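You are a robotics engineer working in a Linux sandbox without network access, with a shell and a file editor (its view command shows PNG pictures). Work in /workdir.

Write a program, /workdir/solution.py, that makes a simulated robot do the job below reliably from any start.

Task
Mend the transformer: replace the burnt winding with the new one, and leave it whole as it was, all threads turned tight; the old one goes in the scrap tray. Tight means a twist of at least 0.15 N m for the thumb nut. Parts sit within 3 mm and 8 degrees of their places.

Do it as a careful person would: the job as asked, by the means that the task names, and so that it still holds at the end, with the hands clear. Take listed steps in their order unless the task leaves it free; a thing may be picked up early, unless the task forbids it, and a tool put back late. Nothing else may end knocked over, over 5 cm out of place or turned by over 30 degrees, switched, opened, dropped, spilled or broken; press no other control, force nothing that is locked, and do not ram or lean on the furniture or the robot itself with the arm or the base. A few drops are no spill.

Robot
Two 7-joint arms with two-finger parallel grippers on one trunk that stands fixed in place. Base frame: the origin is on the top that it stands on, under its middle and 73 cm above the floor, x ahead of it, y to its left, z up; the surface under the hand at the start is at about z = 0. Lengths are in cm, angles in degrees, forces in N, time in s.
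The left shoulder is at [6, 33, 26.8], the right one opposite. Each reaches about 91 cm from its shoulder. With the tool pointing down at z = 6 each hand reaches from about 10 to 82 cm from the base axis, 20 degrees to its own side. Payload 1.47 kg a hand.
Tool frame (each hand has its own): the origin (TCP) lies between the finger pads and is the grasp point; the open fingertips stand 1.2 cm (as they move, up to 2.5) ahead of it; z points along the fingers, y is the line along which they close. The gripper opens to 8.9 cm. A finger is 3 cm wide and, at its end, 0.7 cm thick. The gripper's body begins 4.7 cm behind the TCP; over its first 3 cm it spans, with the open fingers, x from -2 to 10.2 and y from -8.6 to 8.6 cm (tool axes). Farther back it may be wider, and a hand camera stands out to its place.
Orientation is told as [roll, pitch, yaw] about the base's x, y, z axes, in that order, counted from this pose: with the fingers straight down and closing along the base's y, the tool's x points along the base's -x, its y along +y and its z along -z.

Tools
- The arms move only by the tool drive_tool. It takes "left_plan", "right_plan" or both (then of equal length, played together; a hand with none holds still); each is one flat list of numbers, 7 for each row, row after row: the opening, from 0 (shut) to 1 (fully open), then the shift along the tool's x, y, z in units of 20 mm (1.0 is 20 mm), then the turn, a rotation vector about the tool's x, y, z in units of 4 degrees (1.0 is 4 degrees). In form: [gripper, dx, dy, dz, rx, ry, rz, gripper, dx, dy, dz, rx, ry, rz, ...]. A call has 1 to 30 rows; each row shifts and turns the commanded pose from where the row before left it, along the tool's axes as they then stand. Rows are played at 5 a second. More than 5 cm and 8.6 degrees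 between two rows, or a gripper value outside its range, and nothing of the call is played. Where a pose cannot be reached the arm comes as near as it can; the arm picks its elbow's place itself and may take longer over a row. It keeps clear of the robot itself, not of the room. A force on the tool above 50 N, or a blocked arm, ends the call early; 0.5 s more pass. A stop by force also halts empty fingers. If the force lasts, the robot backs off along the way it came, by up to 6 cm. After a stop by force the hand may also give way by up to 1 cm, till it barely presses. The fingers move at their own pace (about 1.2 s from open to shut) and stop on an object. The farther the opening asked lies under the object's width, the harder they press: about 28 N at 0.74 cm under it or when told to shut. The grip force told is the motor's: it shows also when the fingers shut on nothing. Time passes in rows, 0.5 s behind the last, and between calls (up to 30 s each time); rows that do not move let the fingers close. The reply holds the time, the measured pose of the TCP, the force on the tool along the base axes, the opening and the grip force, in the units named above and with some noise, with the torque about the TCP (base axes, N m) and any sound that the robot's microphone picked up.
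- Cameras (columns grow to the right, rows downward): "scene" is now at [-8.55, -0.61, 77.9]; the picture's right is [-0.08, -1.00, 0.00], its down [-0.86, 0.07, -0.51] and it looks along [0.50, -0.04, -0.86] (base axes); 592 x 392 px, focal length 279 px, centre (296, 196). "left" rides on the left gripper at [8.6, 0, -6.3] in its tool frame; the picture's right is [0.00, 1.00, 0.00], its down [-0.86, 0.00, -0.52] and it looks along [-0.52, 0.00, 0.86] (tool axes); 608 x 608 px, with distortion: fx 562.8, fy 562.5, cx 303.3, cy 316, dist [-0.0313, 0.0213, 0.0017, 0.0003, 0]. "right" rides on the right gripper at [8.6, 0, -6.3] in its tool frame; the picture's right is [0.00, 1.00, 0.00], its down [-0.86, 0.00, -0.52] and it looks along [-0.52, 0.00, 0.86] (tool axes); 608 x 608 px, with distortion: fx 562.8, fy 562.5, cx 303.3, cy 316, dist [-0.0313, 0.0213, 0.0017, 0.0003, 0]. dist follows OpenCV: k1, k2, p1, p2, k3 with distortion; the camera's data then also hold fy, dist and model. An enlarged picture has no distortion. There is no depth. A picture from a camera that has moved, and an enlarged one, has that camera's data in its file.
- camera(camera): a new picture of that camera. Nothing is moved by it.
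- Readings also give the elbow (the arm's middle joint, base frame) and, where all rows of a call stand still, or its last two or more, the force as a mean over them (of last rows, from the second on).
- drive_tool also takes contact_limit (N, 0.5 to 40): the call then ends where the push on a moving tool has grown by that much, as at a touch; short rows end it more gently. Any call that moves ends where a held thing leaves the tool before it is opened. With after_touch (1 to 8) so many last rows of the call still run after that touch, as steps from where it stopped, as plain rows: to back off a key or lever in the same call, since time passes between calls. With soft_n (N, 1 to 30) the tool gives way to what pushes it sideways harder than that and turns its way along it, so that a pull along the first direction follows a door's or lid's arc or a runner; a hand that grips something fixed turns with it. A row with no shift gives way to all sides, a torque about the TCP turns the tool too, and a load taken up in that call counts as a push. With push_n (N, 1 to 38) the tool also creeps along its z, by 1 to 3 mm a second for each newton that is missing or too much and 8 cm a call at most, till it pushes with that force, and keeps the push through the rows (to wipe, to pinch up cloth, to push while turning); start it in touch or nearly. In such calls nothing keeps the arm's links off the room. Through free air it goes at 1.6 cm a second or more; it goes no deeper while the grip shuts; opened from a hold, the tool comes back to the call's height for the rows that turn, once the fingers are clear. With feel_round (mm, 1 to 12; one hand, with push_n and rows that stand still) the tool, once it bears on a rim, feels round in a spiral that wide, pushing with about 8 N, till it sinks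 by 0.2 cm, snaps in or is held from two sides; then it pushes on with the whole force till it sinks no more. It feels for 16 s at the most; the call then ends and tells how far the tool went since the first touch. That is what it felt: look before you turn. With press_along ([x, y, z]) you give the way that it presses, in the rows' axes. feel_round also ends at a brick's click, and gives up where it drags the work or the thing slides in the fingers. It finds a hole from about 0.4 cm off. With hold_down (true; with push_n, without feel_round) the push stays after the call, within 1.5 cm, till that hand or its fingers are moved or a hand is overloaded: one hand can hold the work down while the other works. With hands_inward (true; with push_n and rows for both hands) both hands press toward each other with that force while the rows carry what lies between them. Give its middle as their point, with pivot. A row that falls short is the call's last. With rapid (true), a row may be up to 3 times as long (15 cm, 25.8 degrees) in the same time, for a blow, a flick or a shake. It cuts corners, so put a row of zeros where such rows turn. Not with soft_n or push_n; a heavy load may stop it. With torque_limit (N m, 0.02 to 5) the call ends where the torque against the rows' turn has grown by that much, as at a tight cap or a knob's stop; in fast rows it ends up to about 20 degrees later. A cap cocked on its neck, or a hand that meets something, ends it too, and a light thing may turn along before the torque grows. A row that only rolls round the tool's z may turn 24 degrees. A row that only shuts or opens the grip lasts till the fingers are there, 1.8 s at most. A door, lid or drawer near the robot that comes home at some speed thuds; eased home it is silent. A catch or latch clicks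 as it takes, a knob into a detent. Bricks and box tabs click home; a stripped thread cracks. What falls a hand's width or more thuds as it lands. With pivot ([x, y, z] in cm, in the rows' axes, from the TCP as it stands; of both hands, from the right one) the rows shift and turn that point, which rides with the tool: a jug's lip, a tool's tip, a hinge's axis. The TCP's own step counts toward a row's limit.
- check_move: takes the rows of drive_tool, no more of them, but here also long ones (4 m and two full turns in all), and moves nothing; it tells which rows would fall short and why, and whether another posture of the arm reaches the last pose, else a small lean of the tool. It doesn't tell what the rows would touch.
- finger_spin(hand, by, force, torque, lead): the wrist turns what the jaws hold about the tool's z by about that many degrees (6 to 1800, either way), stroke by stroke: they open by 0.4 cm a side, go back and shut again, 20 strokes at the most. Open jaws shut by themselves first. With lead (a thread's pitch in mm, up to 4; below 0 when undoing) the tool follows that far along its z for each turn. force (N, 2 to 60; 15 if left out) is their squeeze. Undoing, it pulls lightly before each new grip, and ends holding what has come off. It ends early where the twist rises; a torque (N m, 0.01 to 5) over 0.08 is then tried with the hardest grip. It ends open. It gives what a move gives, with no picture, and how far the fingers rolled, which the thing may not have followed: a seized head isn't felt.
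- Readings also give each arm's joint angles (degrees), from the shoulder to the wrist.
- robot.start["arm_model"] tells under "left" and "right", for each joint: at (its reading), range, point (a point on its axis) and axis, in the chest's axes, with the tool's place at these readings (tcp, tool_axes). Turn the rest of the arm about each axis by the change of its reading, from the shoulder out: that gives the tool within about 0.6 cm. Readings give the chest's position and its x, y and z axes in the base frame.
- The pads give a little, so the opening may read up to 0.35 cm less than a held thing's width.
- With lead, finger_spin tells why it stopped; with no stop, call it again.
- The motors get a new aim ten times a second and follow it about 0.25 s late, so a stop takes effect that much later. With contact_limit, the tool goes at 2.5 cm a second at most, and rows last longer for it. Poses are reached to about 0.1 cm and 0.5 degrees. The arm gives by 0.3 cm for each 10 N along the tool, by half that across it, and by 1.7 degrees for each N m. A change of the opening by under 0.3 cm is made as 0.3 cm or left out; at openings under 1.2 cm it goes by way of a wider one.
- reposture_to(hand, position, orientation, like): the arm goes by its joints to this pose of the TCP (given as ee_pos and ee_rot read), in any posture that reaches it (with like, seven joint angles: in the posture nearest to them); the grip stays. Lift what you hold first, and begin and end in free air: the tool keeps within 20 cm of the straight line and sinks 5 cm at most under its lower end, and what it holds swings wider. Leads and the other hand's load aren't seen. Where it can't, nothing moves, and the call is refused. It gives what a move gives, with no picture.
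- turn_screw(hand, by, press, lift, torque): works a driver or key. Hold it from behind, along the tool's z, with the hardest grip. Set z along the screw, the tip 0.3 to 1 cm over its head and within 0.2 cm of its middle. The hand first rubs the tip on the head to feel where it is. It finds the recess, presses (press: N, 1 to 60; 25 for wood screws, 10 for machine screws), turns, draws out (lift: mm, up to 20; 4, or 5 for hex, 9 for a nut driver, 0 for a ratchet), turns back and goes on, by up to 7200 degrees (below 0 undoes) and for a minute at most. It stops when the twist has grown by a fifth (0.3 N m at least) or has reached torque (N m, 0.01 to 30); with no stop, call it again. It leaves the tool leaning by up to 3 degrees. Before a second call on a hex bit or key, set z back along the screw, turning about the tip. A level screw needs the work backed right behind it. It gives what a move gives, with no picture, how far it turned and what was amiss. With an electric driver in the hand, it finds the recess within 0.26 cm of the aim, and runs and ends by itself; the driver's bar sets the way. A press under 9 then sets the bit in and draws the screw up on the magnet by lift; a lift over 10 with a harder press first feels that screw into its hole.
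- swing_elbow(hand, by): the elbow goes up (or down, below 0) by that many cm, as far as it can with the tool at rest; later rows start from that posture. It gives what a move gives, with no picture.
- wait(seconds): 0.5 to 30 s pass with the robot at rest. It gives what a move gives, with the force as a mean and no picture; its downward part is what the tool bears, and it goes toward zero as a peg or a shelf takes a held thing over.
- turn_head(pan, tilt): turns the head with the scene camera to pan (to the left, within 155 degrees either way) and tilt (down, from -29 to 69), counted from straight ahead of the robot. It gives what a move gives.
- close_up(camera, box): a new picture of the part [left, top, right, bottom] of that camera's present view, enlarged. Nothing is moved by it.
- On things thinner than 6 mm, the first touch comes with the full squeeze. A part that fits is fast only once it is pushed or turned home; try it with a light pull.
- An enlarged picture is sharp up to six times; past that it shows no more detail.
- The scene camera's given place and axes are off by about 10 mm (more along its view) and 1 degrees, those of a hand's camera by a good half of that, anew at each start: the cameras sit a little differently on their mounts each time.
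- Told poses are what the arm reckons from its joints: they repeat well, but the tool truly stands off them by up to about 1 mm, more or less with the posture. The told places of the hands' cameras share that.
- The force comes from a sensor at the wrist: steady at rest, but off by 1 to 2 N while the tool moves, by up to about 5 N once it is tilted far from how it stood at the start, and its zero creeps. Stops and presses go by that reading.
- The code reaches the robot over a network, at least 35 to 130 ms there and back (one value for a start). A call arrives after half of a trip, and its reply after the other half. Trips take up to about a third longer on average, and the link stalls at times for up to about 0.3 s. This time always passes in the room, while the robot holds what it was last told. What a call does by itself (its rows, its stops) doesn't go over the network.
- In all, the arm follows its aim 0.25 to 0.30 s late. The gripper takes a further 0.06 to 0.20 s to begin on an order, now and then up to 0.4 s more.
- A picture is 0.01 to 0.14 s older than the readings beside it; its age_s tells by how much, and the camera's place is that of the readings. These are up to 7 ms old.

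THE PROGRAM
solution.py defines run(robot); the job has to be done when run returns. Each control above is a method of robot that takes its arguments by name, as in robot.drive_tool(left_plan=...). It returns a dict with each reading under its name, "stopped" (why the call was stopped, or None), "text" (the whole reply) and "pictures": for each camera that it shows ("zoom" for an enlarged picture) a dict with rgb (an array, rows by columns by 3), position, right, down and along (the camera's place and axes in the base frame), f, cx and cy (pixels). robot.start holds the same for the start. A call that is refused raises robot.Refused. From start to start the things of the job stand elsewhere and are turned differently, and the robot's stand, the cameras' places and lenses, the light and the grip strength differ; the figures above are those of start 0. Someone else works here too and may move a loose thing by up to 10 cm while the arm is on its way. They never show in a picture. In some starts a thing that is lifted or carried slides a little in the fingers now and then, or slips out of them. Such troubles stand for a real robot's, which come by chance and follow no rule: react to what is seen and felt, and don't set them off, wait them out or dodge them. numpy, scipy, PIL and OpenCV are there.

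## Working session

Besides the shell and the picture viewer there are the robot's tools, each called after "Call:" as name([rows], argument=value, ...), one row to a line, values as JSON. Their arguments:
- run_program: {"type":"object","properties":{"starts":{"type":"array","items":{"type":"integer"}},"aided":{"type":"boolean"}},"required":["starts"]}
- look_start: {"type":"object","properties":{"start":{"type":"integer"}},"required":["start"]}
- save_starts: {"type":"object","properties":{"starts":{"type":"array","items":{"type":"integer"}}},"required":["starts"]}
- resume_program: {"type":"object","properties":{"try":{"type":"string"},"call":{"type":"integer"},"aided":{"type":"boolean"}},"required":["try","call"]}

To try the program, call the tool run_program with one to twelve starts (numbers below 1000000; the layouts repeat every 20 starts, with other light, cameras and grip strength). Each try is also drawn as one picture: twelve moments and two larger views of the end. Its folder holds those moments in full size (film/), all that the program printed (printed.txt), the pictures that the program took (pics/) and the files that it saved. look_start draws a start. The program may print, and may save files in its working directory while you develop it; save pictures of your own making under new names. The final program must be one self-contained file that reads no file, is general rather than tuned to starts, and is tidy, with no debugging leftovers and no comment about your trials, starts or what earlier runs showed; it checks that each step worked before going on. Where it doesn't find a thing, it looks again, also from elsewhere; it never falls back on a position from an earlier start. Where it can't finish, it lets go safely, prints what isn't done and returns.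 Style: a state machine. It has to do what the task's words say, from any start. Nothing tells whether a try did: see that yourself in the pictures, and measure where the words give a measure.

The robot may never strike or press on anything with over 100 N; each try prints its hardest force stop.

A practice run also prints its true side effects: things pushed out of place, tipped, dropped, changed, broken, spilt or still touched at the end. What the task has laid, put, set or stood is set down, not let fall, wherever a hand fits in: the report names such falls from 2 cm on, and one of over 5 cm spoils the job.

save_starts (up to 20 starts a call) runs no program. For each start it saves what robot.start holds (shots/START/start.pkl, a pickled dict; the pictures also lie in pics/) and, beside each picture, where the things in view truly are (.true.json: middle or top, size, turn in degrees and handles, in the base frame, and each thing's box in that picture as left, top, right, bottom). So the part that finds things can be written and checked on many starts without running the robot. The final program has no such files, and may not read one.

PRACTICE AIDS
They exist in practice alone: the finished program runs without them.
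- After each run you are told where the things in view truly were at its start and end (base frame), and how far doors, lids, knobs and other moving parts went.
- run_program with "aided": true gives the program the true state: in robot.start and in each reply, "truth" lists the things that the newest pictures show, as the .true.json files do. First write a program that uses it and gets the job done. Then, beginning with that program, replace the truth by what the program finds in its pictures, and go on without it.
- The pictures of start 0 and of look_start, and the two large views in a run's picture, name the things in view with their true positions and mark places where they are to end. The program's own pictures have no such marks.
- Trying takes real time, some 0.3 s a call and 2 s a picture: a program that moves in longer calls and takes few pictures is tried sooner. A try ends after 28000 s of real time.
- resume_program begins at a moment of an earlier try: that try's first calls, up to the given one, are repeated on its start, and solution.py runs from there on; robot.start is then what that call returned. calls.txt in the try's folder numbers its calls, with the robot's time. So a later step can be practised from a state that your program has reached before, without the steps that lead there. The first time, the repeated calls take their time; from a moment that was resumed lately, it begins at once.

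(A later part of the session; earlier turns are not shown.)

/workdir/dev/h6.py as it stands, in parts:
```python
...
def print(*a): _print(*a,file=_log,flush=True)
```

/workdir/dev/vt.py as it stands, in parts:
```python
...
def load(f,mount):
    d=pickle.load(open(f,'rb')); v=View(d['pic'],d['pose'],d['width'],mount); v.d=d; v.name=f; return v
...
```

```bash
cd /workdir && cat dev/src/e_scene.py dev/src/f_moves.py
```

```text
# ---------------------------------------------------------------- what is known of the bench

TALLEST = 28.0
SEEN = 0.55
ON_BENCH = (1.0, 1.0, 0.08, 0.3, 0.3, 5.0)
ON_SEAT = (0.1, 0.1, 0.03, 0.3, 0.3, 1.0)


@dataclass(eq=False)
class Thing:
    name: str
    kind: Kind
    place: str                  # "frame", "bench", "tray", "hand" or "lost"
    seat: tuple = None          # where it belongs on the frame
    pose: np.ndarray = None     # where it is, or was last seen
    thread: float = 0.0         # how far a nut stands above its seat
    tight: bool = False

    @property
    def shape(self):
        return self.kind.shape

    @property
    def body(self):
        return Body(self.shape, self.pose)


def resting(kind, roll):
    """The pose in which the kind lies on the bench when turned over by roll, its middle on the z axis."""
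    corners = Body(kind.shape, turn(x=roll)).corners()
    middle = Body(kind.shape[:1], turn(x=roll)).corners().mean(0)
    return shift(-middle[0], -middle[1], -corners[:, 2].min()) @ turn(x=roll)


def swung(pose, angles):
    return [turned(pose, angle, pose[:3, 3]) for angle in angles]


class Scene:
    """The things of the job, and for every other spot of the bench how high something may stand there."""

    def __init__(self):
        self.mount = Mount()
        self.frame, self.tray = Thing("transformer", FRAME, "lost"), Thing("scrap tray", TRAY, "lost")
        self.burnt = Thing("burnt winding", BURNT_WINDING, "frame", (LEG, 0, 3.4))
        self.new = Thing("new winding", NEW_WINDING, "lost", (LEG, 0, 3.4))
        self.cover = [Thing("collar", COLLAR, "frame", (LEG, 0, 5.9)),
                      Thing("upper core", CORE, "frame", (0, 0, 5.0)),
                      Thing("clamp bar", BAR, "frame", (0, 0, 8.6)),
                      Thing("first thumb nut", NUT, "frame", (STUD, 0, 9.6)),
                      Thing("second thumb nut", NUT, "frame", (-STUD, 0, 9.6))]
        self.parts = [self.burnt, self.new, *self.cover]
        self.cells = np.mgrid[-25:75.0, -75:55.0].transpose(1, 2, 0)
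        self.heights = np.full(self.cells.shape[:2], TALLEST)

    def seat(self, part):
        return self.frame.pose @ shift(*part.seat) @ shift(z=part.thread)

    def assembly(self, without=None):
        """The shape of the frame with the parts that are on it."""
        return FRAME.shape + [prism.moved(np.add(part.seat, (0, 0, part.thread)), 0.5) for part in self.parts
                              if part.place == "frame" and part is not without for prism in part.shape]

    def bodies(self, without=None):
        bodies = [thing.body for thing in (self.tray, *self.parts)
                  if thing.place in ("bench", "tray", "hand") and thing is not without]
        if self.frame.place == "bench" and self.frame is not without:
            bodies.append(Body(self.assembly(without), self.frame.pose))
        return bodies

    def shape_of(self, thing):
        return self.assembly() if thing is self.frame else thing.shape

    def carve(self, view):
        """Nothing stands where the camera looks through to the bare bench."""
        bare = cv2.erode(cv2.medianBlur(view.mask("bench"), 5), np.ones((5, 5)))
        for level in np.arange(0.0, TALLEST, 1.5):
            pixels = view.project(np.dstack([self.cells, np.full(self.heights.shape, level)]))
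            free = view.within(pixels) & (sample(bare, pixels) > 0.5)
            self.heights[free] = np.minimum(self.heights[free], level)

    def explain(self, thing):
        """The bench under a thing that was found holds nothing else."""
        outline = cv2.convexHull(thing.body.corners()[:, :2].astype(np.float32))[:, 0].astype(float)
        self.heights[Prism(outline, -9, 9).distance(self.floor()).reshape(self.heights.shape) < 1.5] = 0

    def floor(self):
        return np.dstack([self.cells, np.zeros(self.heights.shape)]).reshape(-1, 3)

    def obstacles(self, without=None):
        """Points on top of all that the gripper has to keep off."""
        heights = ndimage.maximum_filter(self.heights, footprint=ndimage.generate_binary_structure(2, 1))
        unknown = np.dstack([self.cells, heights])[heights > 0]
        return np.vstack([unknown, *(body.skin(0.6) for body in self.bodies(without))])

    def confirm(self, thing, view, reach=0.8):
        """Look for the thing close to where it should be, and put its pose right."""
        start = level(thing.pose) if thing in (self.frame, self.tray) else thing.pose
        guesses = swung(start, (0, -5, 5) if thing.kind.period else (0,))
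        pose, merit = fit(self.shape_of(thing), guesses, reach, view, self.bodies(thing), ON_BENCH)
        if merit > SEEN:
            thing.pose = pose
        return merit > SEEN

    def candidates(self, thing, views):
        """Poses at which the views seem to show the thing, the likeliest first."""
        kind, shape, others = thing.kind, self.shape_of(thing), self.bodies(thing)
        span = np.ptp(kind.shape[0].outline, axis=0).max()
        leeway = (1, 1, 1, 1, 1, 5) if thing is self.frame else ON_BENCH
        found = []
        for view in views:
            for point in view.spots(kind.shape[0], 3 if thing is self.frame else 8):
                for roll in (0, *kind.falls):
                    period = 360 if roll % 180 else kind.period or 1
                    guesses = [shift(*point[:2]) @ turn(z=yaw) @ resting(kind, roll)
                               for yaw in np.arange(0, period, 10 if span > 8 else 20)]
                    pose, merit = fit(shape, guesses, 0.3 * span + 0.5, view, others, leeway)
                    found.append((merit * view.within(view.project(Body(shape, pose).corners())).mean(), pose))
        return [pose for merit, pose in sorted(found, key=lambda pair: -pair[0]) if merit > SEEN]

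    def calibrate(self, views):
        """Work out the camera's mount and the frame's pose from views all round the frame."""
        frame = Body(self.assembly(), level(self.frame.pose))
        marks = np.array([[x, y, z] for x in (-7, 7) for y, z in ((-4, 2), (4, 2), (0, 10))], float)
        sightings = []
        for view in views:
            pose, merit = fit(frame.shape, swung(frame.pose, (0, -4, 4)), 4.0, view, [], (1, 1, 1, 2, 2, 3))
            if merit > SEEN:
                sightings.append((view, view.project(carry(pose, marks))))
        if len(sightings) < 5:
            raise Setback("the transformer is not seen from enough sides")
        start = frame.pose

        def misfit(values):
            self.mount.pose, frame.pose = motion(values[:6]), start @ shift(*values[6:8]) @ turn(z=values[8])
            return np.concatenate([values[:6], *((view.project(carry(frame.pose, marks)) - pixels).ravel()
                                                 for view, pixels in sightings)])

        misfit(least_squares(misfit, np.zeros(9), loss="soft_l1").x)
        views = [view for view, _ in sightings]
        for spreads in ((3, 2), (1.5, 1.2, 1.0, 1.0)):
            adjust([Trace(frame, view, []) for view in views],
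                   [(self.mount, [0.5] * 6, self.mount.pose), (frame, (1, 1, 0, 0, 0, 2), frame.pose),
                    *((view.slack, [0.05] * 6, view.slack.pose) for view in views)], spreads)
        if np.median([rating(frame, view, []) for view in views]) < 0.65:
            raise Setback("the views of the transformer do not agree")
        self.frame.pose = frame.pose


# ---------------------------------------------------------------- moving among the things

FINGER_PLAY = 1.3
AMPLE_ROOM = 2.0
LEAST_ROOM = 0.3
LOOSE_TOP = 3.6
IN_FINGERS = (0.5, 0.03, 0.2, 0.5, 5.0, 0.5)


def clearance(shape, pose, obstacles):
    near = obstacles[np.abs(obstacles[:, :2] - pose[:2, 3]).max(1) < 20]
    return float(Body(shape, pose).distance(near).min()) if len(near) else math.inf


def grasp_pose(part, yaw, tilt=0.0):
    """The tool's pose for taking an upright part by its sides."""
    tips = part.pose[:3, 3] + (0, 0, part.kind.hold + 1.5 * abs(math.sin(math.radians(tilt))))
    return tool_pose(tips, yaw, tilt) @ shift(z=-fingertip(part.kind.width))


def turns_of(kind):
    """The turns about its upright that leave a thing the same."""
    return np.arange(0.0, 360.0, kind.period or 15.0)


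class Worker:
    """The working hand with its camera: it looks, finds its way and knows what it holds."""

    def __init__(self, robot, scene):
        self.robot, self.scene, self.hand = robot, scene, Hand(robot, "right")
        self.held, self.in_hand = None, None
        self.calibrated = False

    def look(self):
        picture = self.robot.camera(camera="right")["pictures"]["right"]
        view = View(picture, self.hand.pose, self.hand.width, self.scene.mount)
        if self.calibrated:
            self.scene.carve(view)
        if self.held:
            self.held.pose = view.tool @ self.in_hand
        return view

    def outline(self):
        """The gripper, with a box round what it holds."""
        if not self.held:
            return gripper_shape(self.hand.opening)
        corners = Body(self.held.shape, self.in_hand).corners()
        low, high = corners.min(0), corners.max(0)
        return [*gripper_shape(self.hand.width), Prism(oblong(*(high - low)[:2], *(high + low)[:2] / 2), -60, high[2])]

    def path(self, goal):
        """Up, across and down to goal, no higher than need be."""
        hand, shape, obstacles = self.hand, self.outline(), self.scene.obstacles(self.held)
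        height = max(hand.aim[2, 3], goal[2, 3])
        while True:
            start, end = (raised(pose, height - pose[2, 3]) for pose in (hand.aim, goal))
            across = hand.route(start, end)
            if height >= HIGH or all(clearance(shape, pose, obstacles) > 1.2 for pose in across):
                return [*hand.straight(hand.aim, start), start, *across, end, *hand.straight(end, goal), goal]
            height = min(HIGH, height + 2)

    def move(self, poses, **limits):
        arrived = self.hand.play(poses, **limits)
        self.check_hold()
        if not arrived:
            raise Setback("the hand met something")

    def travel(self, goal):
        self.move(self.path(goal))

    def nudge(self, goal):
        self.move([*self.hand.straight(self.hand.aim, goal), goal])

    def creep(self, goal, limit=6):
        self.move(self.hand.straight(self.hand.aim, goal, 0.5), contact_limit=limit)

    def touch_down(self, goal, limit):
        """Lower the held part to goal, and on until it bears; tells how high above goal that was."""
        self.hand.line(raised(goal, -0.6), stride=0.25, contact_limit=limit, free=False)
        self.check_hold()
        return self.hand.pose[2, 3] - goal[2, 3]

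    def room_at(self, pose, opening, obstacles):
        """The room beside the gripper at that pose; what lies under the fingertips is no hindrance."""
        floor = carry(pose, (0, 0, fingertip(opening - FINGER_PLAY)))[2]
        return clearance(gripper_shape(opening), pose, obstacles[obstacles[:, 2] > floor])

    def best_of(self, options, part, hover):
        """Of the (cost, pose) options, the cheapest that has room and that the arm reaches from above."""
        hand, obstacles, ranked = self.hand, self.scene.obstacles(part), []
        for cost, pose in options:
            if abs(hand.wrist_at(pose)) > WRIST_RANGE:
                continue
            room = self.room_at(pose, part.kind.width + FINGER_PLAY, obstacles)
            cramped = max(0.0, NEAREST_REACH - hand.radius(carry(pose, (0, 0, -22))))
            swing = abs(hand.wrist_at(pose) - hand.wrist_at(hand.aim)) + abs(hand.wrist_at(pose))
            if room > LEAST_ROOM:
                ranked.append((cost + 20 * max(0.0, AMPLE_ROOM - room) + 10 * cramped + swing / 60, pose))
        for _, pose in sorted(ranked, key=lambda pair: pair[0])[:50]:
            if hand.reaches([*self.path(raised(pose, hover)), pose]):
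                return pose
        raise NoWay(f"no way to the place for the {part.name}")

    def hover_for(self, part, foot):
        """How far the part's foot has to rise from that height to clear all around it."""
        return (STUD_TOP + 0.4 if foot > 3 else LOOSE_TOP) + 1.0 - foot

    def look_from_above(self, point, bearing):
        """A view of the point with the camera high up on that side of it, if the arm gets there."""
        pose = tool_pose((*point[:2], HIGH - 2), bearing + 180, 8) @ shift(x=3.0)
        if abs(self.hand.wrist_at(pose)) <= WRIST_RANGE and self.hand.reaches(self.path(pose)):
            self.travel(pose)
            return self.look()
        return None

    def look_round(self, point):
        """Views of the point from all sides, the side that takes the least turning first."""
        now = self.hand.wrist_at(self.hand.aim)
        for wrist in sorted((-125, -45, 45, 125), key=lambda angle: abs(angle - now)):
            view = self.look_from_above(point, self.hand.wrist(point, wrist) - 180)
            if view:
                yield view

    def sight(self, thing, view):
        """Put the thing's pose right from the view; one that is not where it was is lost."""
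        scene = self.scene
        carrier = scene.frame if thing.place == "frame" else thing
        if not scene.confirm(carrier, view):
            carrier.place = "lost"
            raise Setback(f"the {carrier.name} is not where it was")
        if thing is not carrier:
            pose, merit = fit(thing.shape, [scene.seat(thing)], 0, view, scene.bodies(thing), ON_SEAT)
            thing.pose = pose if merit > SEEN else scene.seat(thing)

    def approach(self, part, options):
        """Bring the open fingers round the part by the best of the options; gives the pose taken."""
        self.hand.opening = part.kind.width + FINGER_PLAY
        hover = self.hover_for(part, Body(part.shape, part.pose).corners()[:, 2].min())
        grasp = self.best_of(options, part, hover)
        self.travel(raised(grasp, hover))
        for _ in range(3):
            before = part.pose
            self.sight(part, self.look())
            swing = heading(part.pose) - heading(before) if part.kind.period else 0.0
            grasp = shift(*(part.pose - before)[:3, 3]) @ turned(grasp, swing, before[:3, 3])
            self.nudge(raised(grasp, hover))
            if gap(part.pose, before) < 0.5:
                break
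        self.creep(grasp)
        return grasp

    def grips(self, part):
        return abs(self.hand.width - part.kind.width) < 0.45

    def shut_on(self, part):
        self.hand.grip(0.0)
        if not self.grips(part):
            raise Setback(f"the fingers did not get the {part.name}")

    def take(self, part, in_hand):
        self.held, self.in_hand, part.place = part, in_hand, "hand"

    def check_hold(self):
        if self.held and self.hand.width < 0.6:
            part, self.held = self.held, None
            part.place, part.pose = "lost", self.hand.pose
            raise Setback(f"the {part.name} slipped out")

    def check_grip(self, view):
        """See how the held part sits in the fingers."""
        part, others = self.held, self.scene.bodies(self.held)
        pose, merit = fit(part.shape, [part.pose], 0.5, view, others, IN_FINGERS, view.tool)
        if merit < 0.7:
            slid = [view.tool @ shift(z=depth + 1.5) @ turn(y=pitch) @ shift(z=-1.5) @ self.in_hand
                    for depth in (-0.6, 0, 0.6, 1.2) for pitch in range(-40, 41, 8)]
            pose, merit = max((pose, merit), fit(part.shape, slid, 2.0, view, others, IN_FINGERS, view.tool),
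                              key=lambda pair: pair[1])
        if merit > SEEN:
            part.pose, self.in_hand = pose, inv(view.tool) @ pose
        return merit > SEEN

    def release(self, place):
        part, self.held = self.held, None
        part.place, part.pose = place, self.hand.pose @ self.in_hand
        self.hand.grip(part.kind.width + FINGER_PLAY)

    def withdraw(self):
        """Straight up until the fingers and their load are clear of what is under them."""
        lowest = Body(self.outline(), self.hand.aim).corners()[:, 2].min()
        over_frame = self.scene.frame.pose is not None and gap(level(self.hand.aim), self.scene.frame.pose) < 10
        top = STUD_TOP + 0.4 if over_frame else LOOSE_TOP
        self.hand.rise(max(0.5, top + 1.0 - lowest), stride=1.5, rest=1)
        self.check_hold()
```

```bash
cd /workdir && cat dev/src/g_job.py
```

```text
# ---------------------------------------------------------------- the job

PITCH = 0.1
THREAD = 0.6
TIGHT = 0.3
SURVEY = [((26, -16, HIGH), -90, 12), ((24, 14, HIGH), -90, 12), ((32, 12, HIGH), 180, 8),
          ((34, -16, HIGH), 180, 8), ((22, -3, HIGH), -10, 5)]
TRIES_PER_STEP = 7


class State(Enum):
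    STOW = auto()
    SURVEY = auto()
    CALIBRATE = auto()
    CHOOSE = auto()
    SEARCH = auto()
    UNSCREW = auto()
    PICK = auto()
    SET_DOWN = auto()
    INSERT = auto()
    SCREW_DOWN = auto()
    INSPECT = auto()
    RECOVER = auto()
    GIVE_UP = auto()
    FINISH = auto()
    DONE = auto()


class Job:
    """The state machine. Each state is the method of its name, which returns the next state."""

    def __init__(self, robot):
        self.robot, self.scene = robot, Scene()
        self.worker = Worker(robot, self.scene)
        self.hand = self.worker.hand
        self.thing = None
        self.views = []
        self.stowed = False
        self.trouble = None
        self.setbacks = Counter()

    def run(self):
        state = State.STOW
        while state is not State.DONE:
            try:
                state = getattr(self, state.name.lower())()
            except (Setback, self.robot.Refused) as trouble:
                self.trouble = trouble
                self.setbacks[state, self.thing] += 1
                print(f"{state.name.lower()}: {trouble}")
                if state in (State.GIVE_UP, State.FINISH):
                    state = State.DONE
                else:
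                    state = State.RECOVER if self.setbacks[state, self.thing] < TRIES_PER_STEP else State.GIVE_UP

    # getting ready

    def stow(self):
        """Put the left arm out of the way and give the right one a posture to work from."""
        idle = Hand(self.robot, "left")
        idle.draw_in()
        self.hand.draw_in()
        idle.reposture(tool_pose((15, 62, HIGH + 2), -110), swivel=75)
        idle.line(tool_pose((20, 78, HIGH + 2), -110))
        self.hand.reposture(tool_pose(*SURVEY[0]))
        self.stowed = True
        return State.CHOOSE

    def survey_views(self):
        for place in SURVEY:
            self.worker.travel(tool_pose(*place))
            yield self.worker.look()

    def survey(self):
        scene = self.scene
        self.views = list(self.survey_views())
        scene.mount.bench = commonest_tint(self.views)
        found = scene.candidates(scene.frame, self.views)
        if not found:
            raise Setback("the transformer is not to be seen")
        scene.frame.pose = found[0]
        return State.CALIBRATE

    def calibrate(self):
        scene, worker, hand = self.scene, self.worker, self.hand
        views, middle = list(self.views), (*scene.frame.pose[:2, 3], TALLEST - 4)
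        for wrist in (-130, -45, 45, 130)[::1 if hand.wrist_at(hand.aim) < 0 else -1]:
            pose = tool_pose(middle, hand.wrist(middle, wrist)) @ shift(x=-1)
            poses = [*hand.route(hand.aim, pose), pose]
            if hand.reaches(poses):
                worker.move(poses)
                views.append(worker.look())
        scene.calibrate(views)
        scene.frame.place, worker.calibrated = "bench", True
        for view in views:
            scene.carve(view)
        scene.explain(scene.frame)
        return State.CHOOSE

    # deciding

    def next_part(self):
        """The part whose turn it is: off from the top down to the burnt winding, then on again."""
        scene = self.scene
        if scene.burnt.place == "frame":
            return [part for part in scene.parts if part.place == "frame"][-1]
        if scene.burnt.place != "tray":
            return scene.burnt
        return next((part for part in scene.parts[1:]
                     if part.place != "frame" or (part.kind is NUT and not part.tight)), None)

    def choose(self):
        scene, held = self.scene, self.worker.held
        if not self.worker.calibrated:
            return State.SURVEY if self.stowed else State.STOW
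        lost = [thing for thing in (scene.frame, scene.tray, *scene.parts) if thing.place == "lost"]
        if lost:
            self.thing = lost[0]
            return State.SEARCH
        self.thing = part = held or self.next_part()
        if held:
            return State.INSERT if held is self.next_part() and held is not scene.burnt else State.SET_DOWN
        if not part:
            return State.INSPECT
        if part.kind is NUT and part.place == "frame":
            return State.UNSCREW if scene.burnt.place == "frame" else State.SCREW_DOWN
        return State.PICK

    # finding

    def search_views(self, thing):
        """Batches of views, the cheapest first."""
        if thing.pose is None:
            yield self.views
        else:
            yield from ([view] for view in self.worker.look_round(thing.pose[:3, 3]))
        yield list(self.survey_views())

    def search(self):
        scene, worker, thing = self.scene, self.worker, self.thing
        for views in self.search_views(thing):
            last_seen = thing.pose
            for thing.pose in scene.candidates(thing, views)[:3]:
                if any(scene.confirm(thing, view, 1.5) for view in islice(worker.look_round(thing.pose[:3, 3]), 2)):
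                    thing.place = "bench"
                    scene.explain(thing)
                    return State.CHOOSE
            thing.pose = last_seen
        raise Setback(f"the {thing.name} is not to be seen")

    # the nuts

    def wrist_span(self, nut):
        """The widest range of the wrist over which the hand can turn on the nut."""
        worker, hand, obstacles = self.worker, self.hand, self.scene.obstacles(nut)
        nut_there = Thing(nut.name, NUT, "frame", pose=self.scene.seat(nut))
        spans = [[]]
        for wrist in range(-135, 136, 15):
            pose = grasp_pose(nut_there, hand.wrist(nut_there.pose[:3, 3], wrist))
            if worker.room_at(pose, NUT.width + FINGER_PLAY, obstacles) > 1.0:
                spans[-1].append(wrist)
            else:
                spans.append([])
        widest = max(spans, key=len)
        if len(widest) < 5:
            raise NoWay(f"no room to turn the {nut.name}")
        return widest[0], widest[-1]

    def onto_nut(self, nut, wrist):
        """The pose for the fingers round a nut on its stud, at that wrist angle."""
        nut.pose[2, 3] = self.scene.seat(nut)[2, 3]
        return grasp_pose(nut, self.hand.wrist(nut.pose[:3, 3], wrist))

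    def stroke(self, nut, angle, **limits):
        """Turn the gripped nut, downward by positive angles; tells whether it went the whole way."""
        before = self.hand.wrist_at(self.hand.pose)
        whole = self.hand.roll(angle, free=False, **limits)
        nut.thread -= PITCH * (self.hand.wrist_at(self.hand.pose) - before) / 360
        return whole

    def take_new_hold(self, nut, wrist):
        hand = self.hand
        hand.grip(NUT.width + FINGER_PLAY)
        hand.roll(wrist - hand.wrist_at(hand.aim))
        self.worker.nudge(self.onto_nut(nut, wrist))

    def comes_off(self):
        """Pull lightly on the gripped nut."""
        hand = self.hand
        hand.rise(0.3, rest=3, free=False)
        return hand.read("wrist_force")[2] > -2.5

    def spin(self, by, torque):
        hand = self.hand
        hand.reading = self.robot.finger_spin(hand="right", by=by, force=45, torque=torque,
                                              lead=math.copysign(10 * PITCH, by))
        hand.aim, hand.opening = hand.pose, hand.width
        return hand.reading["stopped"] or ""

    def unscrew(self):
        worker, hand, nut = self.worker, self.hand, self.thing
        nut.pose = self.scene.seat(nut)
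        low, high = self.wrist_span(nut)
        worker.approach(nut, [(0, self.onto_nut(nut, high))])
        if nut.thread < PITCH:
            self.spin(-45, 0.8)
            nut.thread += PITCH * 45 / 360
        while nut.thread < 2 * THREAD:
            self.take_new_hold(nut, high)
            worker.shut_on(nut)
            in_hand = inv(self.onto_nut(nut, high)) @ nut.pose
            self.stroke(nut, low - high)
            if nut.thread > THREAD - 1.5 * PITCH and self.comes_off():
                worker.take(nut, in_hand)
                nut.thread = THREAD
                worker.withdraw()
                return State.CHOOSE
        nut.thread = 0.0
        raise Setback(f"the {nut.name} does not come off")

    def start_thread(self, nut, span):
        """Turn the held nut onto its stud, pressing lightly, and try it with a pull."""
        hand, axis = self.hand, (self.hand.aim @ self.worker.in_hand)[:3, 3]
        sweep = span[1] - hand.wrist_at(hand.aim)
        start = raised(hand.pose, -0.12)
        hand.play([raised(turned(start, -angle, axis), -PITCH * angle / 360)
                   for angle in np.linspace(0, sweep, 2 + int(sweep / 8))], free=False)
        hand.aim = hand.aim
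        hand.rise(0.12, free=False)
        if self.comes_off():
            raise Setback(f"the {nut.name} did not take the thread")
        nut.thread -= PITCH * sweep / 360

    def screw_down(self):
        worker, hand, nut = self.worker, self.hand, self.thing
        nut.pose = self.scene.seat(nut)
        low, high = self.wrist_span(nut)
        worker.approach(nut, [(0, self.onto_nut(nut, low))])
        while nut.thread > -2 * PITCH:
            worker.shut_on(nut)
            whole = self.stroke(nut, high - low, torque_limit=0.06)
            if not whole and nut.thread < 2 * PITCH:
                break
            if not whole:
                nut.thread -= 0.1 * PITCH
            self.take_new_hold(nut, low)
        nut.thread = 0.0
        for _ in range(8):
            self.take_new_hold(nut, low)
            if "torque asked" in self.spin(60, TIGHT):
                nut.tight = True
                worker.withdraw()
                return State.CHOOSE
        raise Setback(f"the {nut.name} does not get tight")

    # taking and placing

    def pick(self):
        worker, hand, part = self.worker, self.hand, self.thing
        if part.place == "frame":
            part.pose = self.scene.seat(part)
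        tilts = (0,) if part.place == "frame" else (0, -10, -20, 20)
        options = [(2.0 * abs(tilt), grasp_pose(part, heading(part.pose) + spin, tilt))
                   for spin in turns_of(part.kind) for tilt in tilts]
        grasp = worker.approach(part, options)
        worker.shut_on(part)
        seated = part.place == "frame"
        worker.take(part, inv(grasp) @ part.pose)
        if seated:
            worker.creep(raised(hand.aim, part.kind.rim + 0.5), limit=12)
        worker.withdraw()
        return State.CHOOSE

    def resting_places(self, part):
        """(cost, pose) for the part: in the tray if it is scrap, else on free bench near the frame."""
        scene = self.scene
        if part is scene.burnt:
            return [(2 * math.hypot(x, y), scene.tray.pose @ shift(x, y, TRAY.shape[0].high))
                    for x in (-1.5, 0, 1.5) for y in (-3, 0, 3)]
        floor = scene.floor().reshape(*scene.heights.shape, 3)[::2, ::2].reshape(-1, 3)
        taken = cKDTree(scene.obstacles(part)[:, :2])
        reach = np.linalg.norm(floor[:, :2] - self.hand.shoulder[:2], axis=1)
        costs = np.linalg.norm(floor - scene.frame.pose[:3, 3], axis=1) + np.clip(abs(reach - 42) - 16, 0, None) * 3
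        outline = Body(part.shape, np.eye(4)).skin(0.8)
        places = []
        for index in np.argsort(costs):
            for yaw in (0, 90) if part.kind.period else (0,):
                pose = shift(*floor[index]) @ turn(z=heading(scene.frame.pose) + yaw)
                if taken.query(carry(pose, outline)[:, :2])[0].min() > 4.5:
                    places.append((costs[index] + yaw / 30, pose))
            if len(places) >= 25:
                break
        return places

    def set_down(self):
        scene, worker, part = self.scene, self.worker, self.worker.held
        hover = STUD_TOP + 1.0 if part is scene.burnt else worker.hover_for(part, 0.0)
        leans = (0, -10, -20) if part is scene.burnt else (0,)
        options = [(cost + 3.0 * abs(tilt), place @ turn(z=spin) @ inv(worker.in_hand) @ shift(z=2) @ turn(y=tilt) @ shift(z=-2))
                   for cost, place in self.resting_places(part) for spin in turns_of(part.kind) for tilt in leans]
        goal = worker.best_of(options, part, hover)
        target = goal @ worker.in_hand
        worker.travel(raised(goal, hover))
        view = worker.look()
        worker.check_grip(view)
        if part is scene.burnt:
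            before = scene.tray.pose
            worker.sight(scene.tray, view)
            target = shift(*(scene.tray.pose - before)[:2, 3]) @ target
        goal = target @ inv(worker.in_hand)
        worker.nudge(raised(goal, hover))
        worker.creep(raised(goal, 0.8))
        if worker.touch_down(goal, 3) > 0.7:
            raise Setback(f"the {part.name} does not reach the bench")
        worker.release("tray" if part is scene.burnt else "bench")
        part.pose = raised(level(part.pose), target[2, 3] if part is scene.burnt else 0.0)
        worker.withdraw()
        return State.CHOOSE

    def insert(self):
        scene, worker, hand, part = self.scene, self.worker, self.hand, self.worker.held
        seat = scene.seat(part)
        hover = worker.hover_for(part, seat[2, 3])
        options = [(0.0, seat @ turn(z=spin) @ inv(worker.in_hand)) for spin in turns_of(part.kind)]
        if part.kind is NUT:
            span = self.wrist_span(part)
            options = [(hand.wrist_at(pose) - span[0], pose) for _, pose in options if hand.wrist_at(pose) > span[0] - 5]
        goal = worker.best_of(options, part, hover)
        spin = turn(z=heading(inv(seat) @ goal @ worker.in_hand))
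        worker.travel(raised(goal, hover))
        for _ in range(6):
            view = worker.look()
            worker.sight(scene.frame, view)
            if not worker.check_grip(view):
                raise Setback(f"the {part.name} is not seen well in the fingers")
            before, goal = goal, scene.seat(part) @ spin @ inv(worker.in_hand)
            worker.nudge(raised(goal, hover))
            if gap(before, goal) < 0.3:
                if hover < part.kind.rim + 1.5:
                    break
                hover = part.kind.rim + 0.7
                worker.creep(raised(goal, hover))
        if worker.touch_down(goal, 5) > 0.25:
            hand.play([hand.aim] * 2, push_n=8, feel_round=4)
            worker.check_hold()
            if hand.pose[2, 3] - goal[2, 3] > 0.25:
                raise Setback(f"the {part.name} does not go home")
        if part.kind is NUT:
            self.start_thread(part, span)
        worker.release("frame")
        worker.withdraw()
        return State.CHOOSE

    # ending

    def inspect(self):
        scene, worker = self.scene, self.worker
        for view in islice(worker.look_round(scene.frame.pose[:3, 3]), 2):
            worker.sight(scene.frame, view)
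        return State.FINISH

    def recover(self):
        worker, hand = self.worker, self.hand
        if not worker.held and hand.opening == 0:
            hand.grip(min(FULL_OPENING, max(hand.width, 2.0) + FINGER_PLAY))
        worker.withdraw()
        if isinstance(self.trouble, NoWay):
            thing = self.scene.frame if self.thing.place in ("frame", "hand") else self.thing
            list(worker.look_round(thing.pose[:3, 3]))
        return State.CHOOSE

    def give_up(self):
        print("not done")
        return State.FINISH

    def finish(self):
        self.worker.travel(tool_pose(*SURVEY[0]))
        return State.DONE


def run(robot):
    Job(robot).run()
```

```bash
cd /workdir && cat dev/spy.py dev/hooks.py dev/vt.py dev/ev.sh dev/dump.py; ls dev runs; du -sh runs
```

```text
# ---- dev only: logs every call and stores pictures with the truth
import pickle, time
_log = open('log.txt', 'w')
def log(*a): print(*a, file=_log, flush=True)
class Spy:
    def __init__(s, robot):
        s.robot, s.start, s.Refused = robot, robot.start, robot.Refused
        s.n = 0; s.k = 0; s.tag = ''; s.truth = robot.start.get('truth'); s.last = robot.start
    def __getattr__(s, name):
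        f = getattr(s.robot, name)
        def call(**kw):
            s.n += 1
            try: r = f(**kw)
            except s.Refused as e:
                log(s.n, name, 'REFUSED', e); raise
            h = 'left' if 'left_plan' in kw or 'left' in (kw.get('hand'), kw.get('camera')) else 'right'
            keys = ('clock', 'left_', 'right_', 'chest', 'head pan', 'right joints', 'left joints', 'taken')
            ex = ' | '.join(l for l in r['text'].split('\n') if not l.startswith(keys))
            opts = {k: (len(v) // 7 if k.endswith('plan') else v) for k, v in kw.items()}
            if h + '_ee_pos' in r:
                s.last = r
                st = f"t={r['clock']} p={r[h+'_ee_pos']} r={r[h+'_ee_rot']} F={r[h+'_wrist_force']} M={r[h+'_moment']} w={r[h+'_grip_width']} g={r[h+'_grip_force']} J={[round(j) for j in r[h+'_joint angles']]}".replace(', ', ',')
            else: st = ''
            if name in ('camera', 'close_up'):
                s.k += 1; s.truth = r.get('truth')
                pic = list(r['pictures'].values())[0]
                q = s.last
                pose = shift(*q[h+'_ee_pos']) @ turn(*q[h+'_ee_rot']) @ turn(y=180)
                pickle.dump(dict(pic=pic, pose=pose, width=q[h+'_grip_width'], truth=s.truth, tag=s.tag, call=s.n), open(f'v{s.k:03d}_{s.tag}.pkl', 'wb'))
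                log(s.n, name, f'v{s.k:03d}_{s.tag}')
            else: log(s.n, name.replace('drive_tool', 'D'), str(opts).replace("'", '').replace('_plan', ''), st, ex[:400])
            return r
        return call
# ---- dev only: logs states and fits beside the truth
TRUE={'transformer':'transformer frame','scrap tray':'scrap tray','burnt winding':'burnt winding','new winding':'new winding','collar':'red insulating collar','upper core':'upper ferrite core','clamp bar':'clamp bar','first thumb nut':'thumb nut','second thumb nut':'thumb nut'}
def _f(a): return '['+','.join('%.2f'%v for v in a)+']'
def _cmp(name,kind,pose):
    c=Body(kind.shape,np.eye(4)).corners(); mid=carry(pose,(c.min(0)+c.max(0))/2)
    out=f"{name} mid={_f(mid)} yaw={heading(pose):.1f} lean={lean(pose):.1f}"
    T=[t for t in (_spy.truth or []) if t['name']==TRUE[name]]
    if T:
        t=min(T,key=lambda t:np.linalg.norm(mid-t['centre'])); out+=f" TRUE {t['centre']} yaw={t['yaw']} tilt={t['tilt']} err={_f(mid-t['centre'])}"
    return out
_fit=fit; _merits=[]
def fit(*a,**k):
    r=_fit(*a,**k); _merits.append(round(r[1],2)); return r
def _wrap(cls,name,after):
    f=getattr(cls,name)
    def g(self,*a,**k):
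        _merits.clear(); t0=time.process_time(); r=f(self,*a,**k); after(self,r,time.process_time()-t0,*a); return r
    setattr(cls,name,g)
_wrap(Scene,'confirm',lambda s,r,t,thing,*a: log('   # confirm',r,_merits,_cmp(thing.name,thing.kind,thing.pose)))
_wrap(Scene,'candidates',lambda s,r,t,thing,*a: log('   # candidates',thing.name,'%.1fs'%t,sorted(_merits)[::-1][:6],[_cmp(thing.name,thing.kind,p) for p in r[:2]]))
_wrap(Scene,'calibrate',lambda s,r,t,*a: log('   # mount',_f(step_of(s.mount.pose)),_merits,_cmp('transformer',FRAME,s.frame.pose)))
_wrap(Worker,'sight',lambda s,r,t,thing,*a: thing.place=='frame' and log('   # seated',_merits,_cmp(thing.name,thing.kind,thing.pose)))
_wrap(Worker,'check_grip',lambda s,r,t,*a: log('   # grip',r,_merits,'in_hand',_f(s.in_hand[:3,3]),'tilt',_f(np.degrees(np.arcsin(s.in_hand[:2,2]))),_cmp(s.held.name,s.held.kind,s.held.pose)))
_wrap(Worker,'touch_down',lambda s,r,t,*a: log('   # touch %s above %.2f'%(s.held.name,r)))
_wrap(Worker,'best_of',lambda s,r,t,o,part,*a: log('   # best %.1fs'%t,_f(r[:3,3]),_f(tool_angles(r)),'wrist %.0f room %.2f'%(s.hand.wrist_at(r),s.room_at(r,part.kind.width+FINGER_PLAY,s.scene.obstacles(part)))))
_wrap(Job,'wrist_span',lambda s,r,t,*a: log('   # span',r))
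def _state(name):
    f=getattr(Job,name)
    def g(self):
        _spy.tag=name; log(f"== {name} {self.thing.name if self.thing else ''} call={_spy.n} real={time.time()-_t0:.0f}")
        if name not in ('choose',):
            try: pickle.dump(dict(things=[(t.name,t.place,t.pose,t.thread,t.tight) for t in (self.scene.frame,self.scene.tray,*self.scene.parts)],mount=(self.scene.mount.pose,self.scene.mount.bench),heights=self.scene.heights.astype(np.float16),in_hand=self.worker.in_hand,aim=self.hand.aim,opening=self.hand.opening),open(f's{_spy.n:04d}_{name}.pkl','wb'))
            except Exception as e: log(e)
        try: return f(self)
        except Setback as e: log('!! setback',e); raise
    setattr(Job,name,g)
for _s in State:
    if _s not in (State.DONE,State.CHOOSE): _state(_s.name.lower())
_t0=time.time()
def run(robot):
    global _spy
    _spy=Spy(robot); job=Job(_spy); job.run(); log('end real %.0f'%(time.time()-_t0))
# dev: vision test helpers
import sys,glob,pickle,os,time
exec(''.join(open(f).read() for f in sorted(glob.glob('/workdir/dev/src/[abce]*.py'))))
from PIL import Image,ImageDraw
def load(f,mount):
    d=pickle.load(open(f,'rb')); v=View(d['pic'],d['pose'],d['width'],mount); v.d=d; v.name=f; return v
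def truth(v,name,k=0):
    c=[t for t in v.d['truth'] if t['name']==name]
    if len(c)>k:
        t=c[k]; return shift(*t['centre'])@turn(z=t['yaw'])@shift(z=-t['size'][2]/2)
SEATS={'burnt winding':(2.2,0,3.4),'collar':(2.2,0,5.9),'core':(0,0,5.0),'bar':(0,0,8.6),'nut':(6,0,9.6),'nut2':(-6,0,9.6),'new winding':(2.2,0,3.4)}
KINDS={'burnt winding':BURNT_WINDING,'collar':COLLAR,'core':CORE,'bar':BAR,'nut':NUT,'nut2':NUT,'new winding':NEW_WINDING}
def whole(names=('burnt winding','collar','core','bar','nut','nut2')):
    return FRAME.shape+[p.moved(np.array(SEATS[n]),0.5) for n in names for p in KINDS[n].shape]
def draw(v,traces,scale=2,box=None,col=True):
    im=cv2.resize((np.clip(v.rgb,0,1)**0.8*255).astype(np.uint8),None,fx=scale,fy=scale,interpolation=cv2.INTER_CUBIC)
    for t in traces:
        if not len(t): continue
        px,_=t.pixels(); off,m=t.search(1.5)
        for p,mm in zip(px,m/t.weights):
            cv2.circle(im,tuple(np.round(((p+0.5)*scale-0.5)*16).astype(int).tolist()),20,(0,255,0) if mm>0.4 else (255,0,255),-1,cv2.LINE_AA,4)
    if box is not None: im=im[int(box[1]*scale):int(box[3]*scale),int(box[0]*scale):int(box[2]*scale)]
    return im
def show(ims,cols,out='/tmp/z.png'):
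    h=max(i.shape[0] for i in ims); w=max(i.shape[1] for i in ims); rows=(len(ims)+cols-1)//cols
    W=np.zeros((rows*h,cols*w,3),np.uint8)
    for k,i in enumerate(ims): W[(k//cols)*h:(k//cols)*h+i.shape[0],(k%cols)*w:(k%cols)*w+i.shape[1]]=i
    Image.fromarray(W).save(out)
np.set_printoptions(precision=3,suppress=True,linewidth=160)
def scene_for(f,after=False):
    """Scene as the program knew it before the state in which picture f was taken, and the view."""
    d=pickle.load(open(f,'rb')); ss=sorted(glob.glob(os.path.dirname(f)+'/s*.pkl'))
    s=[x for x in ss if int(os.path.basename(x)[1:5])<d['call']][-1]; st=pickle.load(open(s,'rb'))
    S=Scene(); S.mount.pose,S.mount.bench=st['mount']; S.heights=st['heights'].astype(float); S.st=st
    v=load(f,S.mount)
    for t,(n,place,pose,thread,tight) in zip((S.frame,S.tray,*S.parts),st['things']):
        t.place,t.pose,t.thread,t.tight=place,pose,thread,tight
        if place=='hand': t.pose=v.tool@st['in_hand']
        if place=='frame' and S.frame.pose is not None: t.pose=S.seat(t)
    return S,v
def render(v,b,others):
    px=v.project(b.corners()); lo,hi=np.maximum(px.min(0),0),np.minimum(px.max(0),607)
    if (hi<=lo).any(): return None
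    g=np.mgrid[lo[0]:hi[0]:30j,lo[1]:hi[1]:30j].reshape(2,-1).T
    back=inv(b.pose); eye=carry(back,v.camera[:3,3]); rays=v.rays(g)@back[:3,:3].T
    a=np.array([p.hit(eye,rays,-0.15) for p in b.shape]); o=np.array([p.hit(eye,rays,0.1) for p in b.shape])
    k=a.argmin(0); ok=np.isfinite(a.min(0))&(o.argmin(0)==k)
    pts=carry(b.pose,eye+rays[ok]*a.min(0)[ok,None]); s=v.shows(pts,others,0.15)
    return g[ok][s],k[ok][s]
#!/bin/bash
# ev.sh RUNDIR BEFORE AFTER [N]: log lines round the first N setbacks
grep -v 'check_move' $1/log.txt | grep -B${2:-6} -A${3:-6} -m${4:-1} '^!!' | sed -E 's/ J=\[[^]]*\]//; s/ M=\[[^]]*\]//' | cut -c1-${5:-330}
import sys,pickle,numpy as np
from PIL import Image,ImageDraw
cols=int(sys.argv[1]); size=int(sys.argv[2]); fs=sys.argv[3:]
rows=(len(fs)+cols-1)//cols
im=Image.new('RGB',(cols*size,rows*size))
for i,f in enumerate(fs):
    d=pickle.load(open(f,'rb')); p=Image.fromarray(d['pic']['rgb']).resize((size,size))
    ImageDraw.Draw(p).text((3,3),f.split('/')[-1],fill=(255,255,0))
    im.paste(p,((i%cols)*size,(i//cols)*size))
im.save('/tmp/z.png')
dev:
base.py
build.sh
dump.py
e1.py
e10.py
e11.py
e2.py
e3.py
e4.py
e5.py
e6.py
e7.py
e8.py
e9.py
ev.sh
h6.py
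hooks.py
mont.py
mounts.pkl
shapefit.py
spy.py
src
t4.py
t5.py
t6.py
t7.py
t8.py
vt.py

runs:
002_start7
003_start1
004_start1
005_start1
006_start1
007_start1
008_start1
009_start1
010_start1
011_start1
012_start1
013_start1
014_start1
015_start1
016_start1
017_start1
018_start1
019_start0
019_start13
019_start14
019_start2
020_start14
021_start14
022_start23
022_start24
022_start25
022_start27
022_start28
022_start29
022_start31
022_start34
022_start36
022_start37
022_start38
022_start39
023_start1
023_start7
024_start0
024_start14
024_start16
024_start18
024_start2
024_start3
024_start4
024_start5
1.7G	runs
```

```bash
cd /workdir && ls runs/024_start2 | head -30; ls runs/024_start2 | wc -l; cat start0/pics/000_right.true.json 2>/dev/null | head -50; ls start0/pics; nproc; free -g
```

```text
calls.txt
film
film.png
log.txt
pics
printed.txt
s0000_stow.pkl
s0007_survey.pkl
s0017_calibrate.pkl
s0029_search.pkl
s0032_search.pkl
s0035_unscrew.pkl
s0085_set_down.pkl
s0093_unscrew.pkl
s0144_set_down.pkl
s0152_pick.pkl
s0160_set_down.pkl
s0168_pick.pkl
s0176_set_down.pkl
s0184_pick.pkl
s0192_set_down.pkl
s0200_pick.pkl
s0208_set_down.pkl
s0216_pick.pkl
s0223_insert.pkl
s0233_pick.pkl
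s0240_insert.pkl
s0250_pick.pkl
s0257_recover.pkl
s0259_search.pkl
139
000_left.json
000_left.png
000_right.json
000_right.png
000_scene.json
000_scene.png
2
               total        used        free      shared  buff/cache   available
Mem:               3           0           3           0           0           3
Swap:              0           0           0
```

View /workdir/start0/pics/000_scene.png

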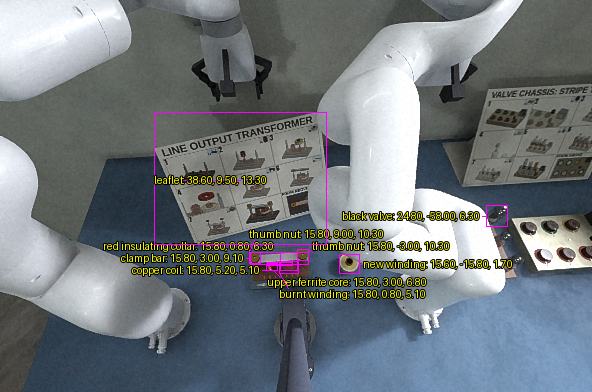

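```bash
cd /workdir && for s in 2 4 18; do echo "--- $s"; bash dev/ev.sh runs/024_start$s 9 0 1 260; done; echo; tail -12 runs/024_start2/calls.txt | cut -c1-200; python3 - <<'E'
import pickle
d=pickle.load(open(sorted(__import__('glob').glob('/workdir/runs/024_start2/v*'))[-1],'rb'))
for t in d['truth']: print(t)
E
```

```text
--- 2
== pick upper core call=250 real=306
   # best 0.1s [25.08,1.03,4.80] [-90.19,-0.00] wrist -29 room 2.78
252 D {right: 11} t=461.7 p=[25.01,1.03,9.46] r=[0.1,-0.2,-90.4] F=[-0.4,-0.6,0.2] w=3.08 g=0.0 
253 camera v030_pick
   # confirm True [0.76] upper core mid=[25.10,0.86,1.64] yaw=-89.5 lean=0.3 TRUE [25.2, 1.0, 1.8] yaw=-90.0 tilt=0 err=[-0.10,-0.14,-0.16]
254 D {right: 2} t=462.9 p=[25.09,0.93,9.23] r=[0.2,-0.1,-89.6] F=[-0.3,-0.6,0.1] w=3.08 g=0.1 
255 D {right: 10, contact_limit: 6} t=465.5 p=[25.1,0.89,4.7] r=[-0.3,0.0,-89.1] F=[-0.1,-0.4,0.2] w=3.08 g=0.1 
256 D {right: 1} t=466.9 p=[25.09,0.89,4.7] r=[-0.3,0.0,-89.1] F=[-0.3,-0.6,0.4] w=1.79 g=27.9 
257 D {right: 5} t=468.3 p=[25.16,0.93,9.39] r=[-0.3,0.1,-89.1] F=[0.0,-0.4,-0.1] w=0.0 g=19.1 stopped in row 5 (right hand): the held thing left the tool; the commanded pose is now the measured one
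!! setback the upper core slipped out
--- 4
   # seated [0.82, 0.91] clamp bar mid=[30.85,3.04,9.07] yaw=-89.9 lean=0.4 TRUE [30.8, 3.0, 9.1] yaw=-90.0 tilt=0 err=[0.05,0.04,-0.03]
156 D {right: 2} t=310.6 p=[30.88,3.1,14.61] r=[-0.1,0.0,-89.7] F=[0.0,0.2,0.3] w=3.32 g=0.0 
157 D {right: 7, contact_limit: 6} t=312.6 p=[30.87,3.11,11.16] r=[-0.1,0.0,-89.7] F=[0.3,0.4,0.2] w=3.32 g=0.1 
158 D {right: 1} t=314.0 p=[30.86,3.11,11.17] r=[-0.1,0.0,-89.7] F=[0.3,0.4,0.5] w=2.0 g=28.0 
159 D {right: 5, contact_limit: 12} t=315.6 p=[30.85,3.08,13.71] r=[-0.1,0.0,-89.7] F=[0.0,0.8,-0.7] w=2.0 g=27.6 
160 D {right: 2} t=316.6 p=[30.84,3.07,14.63] r=[-0.1,0.0,-89.7] F=[-0.1,0.6,-0.6] w=2.0 g=28.2 
== set_down clamp bar call=160 real=245
   # best 0.3s [30.98,19.00,2.65] [-179.93,0.40] wrist 64 room 3.02
162 D {right: 22} t=319.8 p=[30.99,12.34,14.66] r=[0.0,0.1,-141.8] F=[-0.1,0.5,-0.1] w=0.0 g=20.8 stopped in row 11 (right hand): the held thing left the tool; the commanded pose is now the measured one
!! setback the clamp bar slipped out
--- 18
204 D {right: 7} t=370.3 p=[25.78,7.05,12.98] r=[0.0,-0.1,19.2] F=[0.3,0.3,0.7] w=2.59 g=28.2 
205 D {right: 4} t=371.7 p=[25.78,7.05,13.27] r=[0.0,-0.1,19.0] F=[-0.1,0.3,0.0] w=2.59 g=27.9 
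206 D {right: 3} t=372.9 p=[25.74,7.06,14.81] r=[0.0,-0.1,19.0] F=[-0.5,0.1,0.1] w=2.59 g=28.0 
== set_down first thumb nut call=206 real=273
   # best 2.1s [13.00,5.00,2.79] [-86.32,-0.04] wrist -14 room 2.04
208 D {right: 24} t=380.6 p=[12.96,4.99,7.42] r=[0.2,0.0,-86.1] F=[-0.2,0.4,0.5] w=1.87 g=0.8 
209 camera v015_set_down
   # grip False [0.0, 0.35] in_hand [0.00,-0.00,2.79] tilt [-0.04,0.10] first thumb nut mid=[12.97,4.99,5.33] yaw=-44.8 lean=0.1 TRUE [13.0, 5.1, 1.2] yaw=-79.0 tilt=0 err=[-0.03,-0.11,4.13]
210 D {right: 2} t=381.5 p=[12.97,4.98,7.42] r=[0.2,-0.1,-86.1] F=[-0.3,0.5,0.5] w=0.0 g=22.6 stopped in row 1 (right hand): the held thing left the tool; the commanded pose is now the measured one
!! setback the first thumb nut slipped out

480 855.1 s check_move
481 855.2 s check_move
482 855.3 s check_move
483 855.4 s check_move
484 860.6 s drive_tool
485 860.6 s camera
486 860.9 s check_move
487 861.0 s check_move
488 861.1 s check_move
489 861.2 s check_move
490 861.3 s check_move
491 864.9 s drive_tool
{'name': 'copper coil', 'centre': [30.8, 20.2, 5.1], 'size': [2.8, 2.8, 3.4], 'yaw': -90.0, 'tilt': 0, 'foot_top_z': [3.4, 6.8]}
{'name': 'new winding', 'centre': [30.8, 15.8, 5.1], 'size': [5.2, 5.2, 3.4], 'yaw': 157.0, 'tilt': 0, 'foot_top_z': [3.4, 6.8]}
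{'name': 'red insulating collar', 'centre': [30.8, 15.8, 6.3], 'size': [4.8, 4.8, 0.8], 'yaw': -89.0, 'tilt': 0, 'foot_top_z': [5.9, 6.7]}
{'name': 'upper ferrite core', 'centre': [25.5, 2.4, 1.8], 'size': [6.2, 1.8, 3.6], 'yaw': -78.0, 'tilt': 0, 'foot_top_z': [0.0, 3.6]}
{'name': 'clamp bar', 'centre': [11.0, 13.1, 0.5], 'size': [14.4, 2.0, 1.0], 'yaw': -90.0, 'tilt': 0, 'foot_top_z': [0.0, 1.0]}
{'name': 'thumb nut', 'centre': [19.1, 17.1, 0.7], 'size': [2.6, 2.6, 1.4], 'yaw': -173.0, 'tilt': 0, 'foot_top_z': [0.0, 1.4]}
{'name': 'thumb nut', 'centre': [19.1, 9.1, 0.7], 'size': [2.6, 2.6, 1.4], 'yaw': -163.0, 'tilt': 0, 'foot_top_z': [0.0, 1.4]}
{'name': 'burnt winding', 'centre': [19.5, -13.1, 2.1], 'size': [5.2, 5.2, 3.4], 'yaw': -49.0, 'tilt': 0, 'foot_top_z': [0.4, 3.8]}
{'name': 'scrap', 'top': [19.5, -13.0, 0.4], 'size': [9.4, 12.4], 'yaw': -78.0}
{'name': 'scrap tray', 'centre': [19.5, -13.0, 1.3], 'size': [10.0, 13.0, 2.5], 'yaw': -78.0, 'tilt': 0, 'foot_top_z': [0.0, 2.5]}
```

```bash
cd /workdir && python3 dev/dump.py 3 420 $(ls runs/024_start4/v*search* | tail -3) $(ls runs/024_start0/v*insert* | sed -n '1p;5p;7p')
```

```text
(no output)
```

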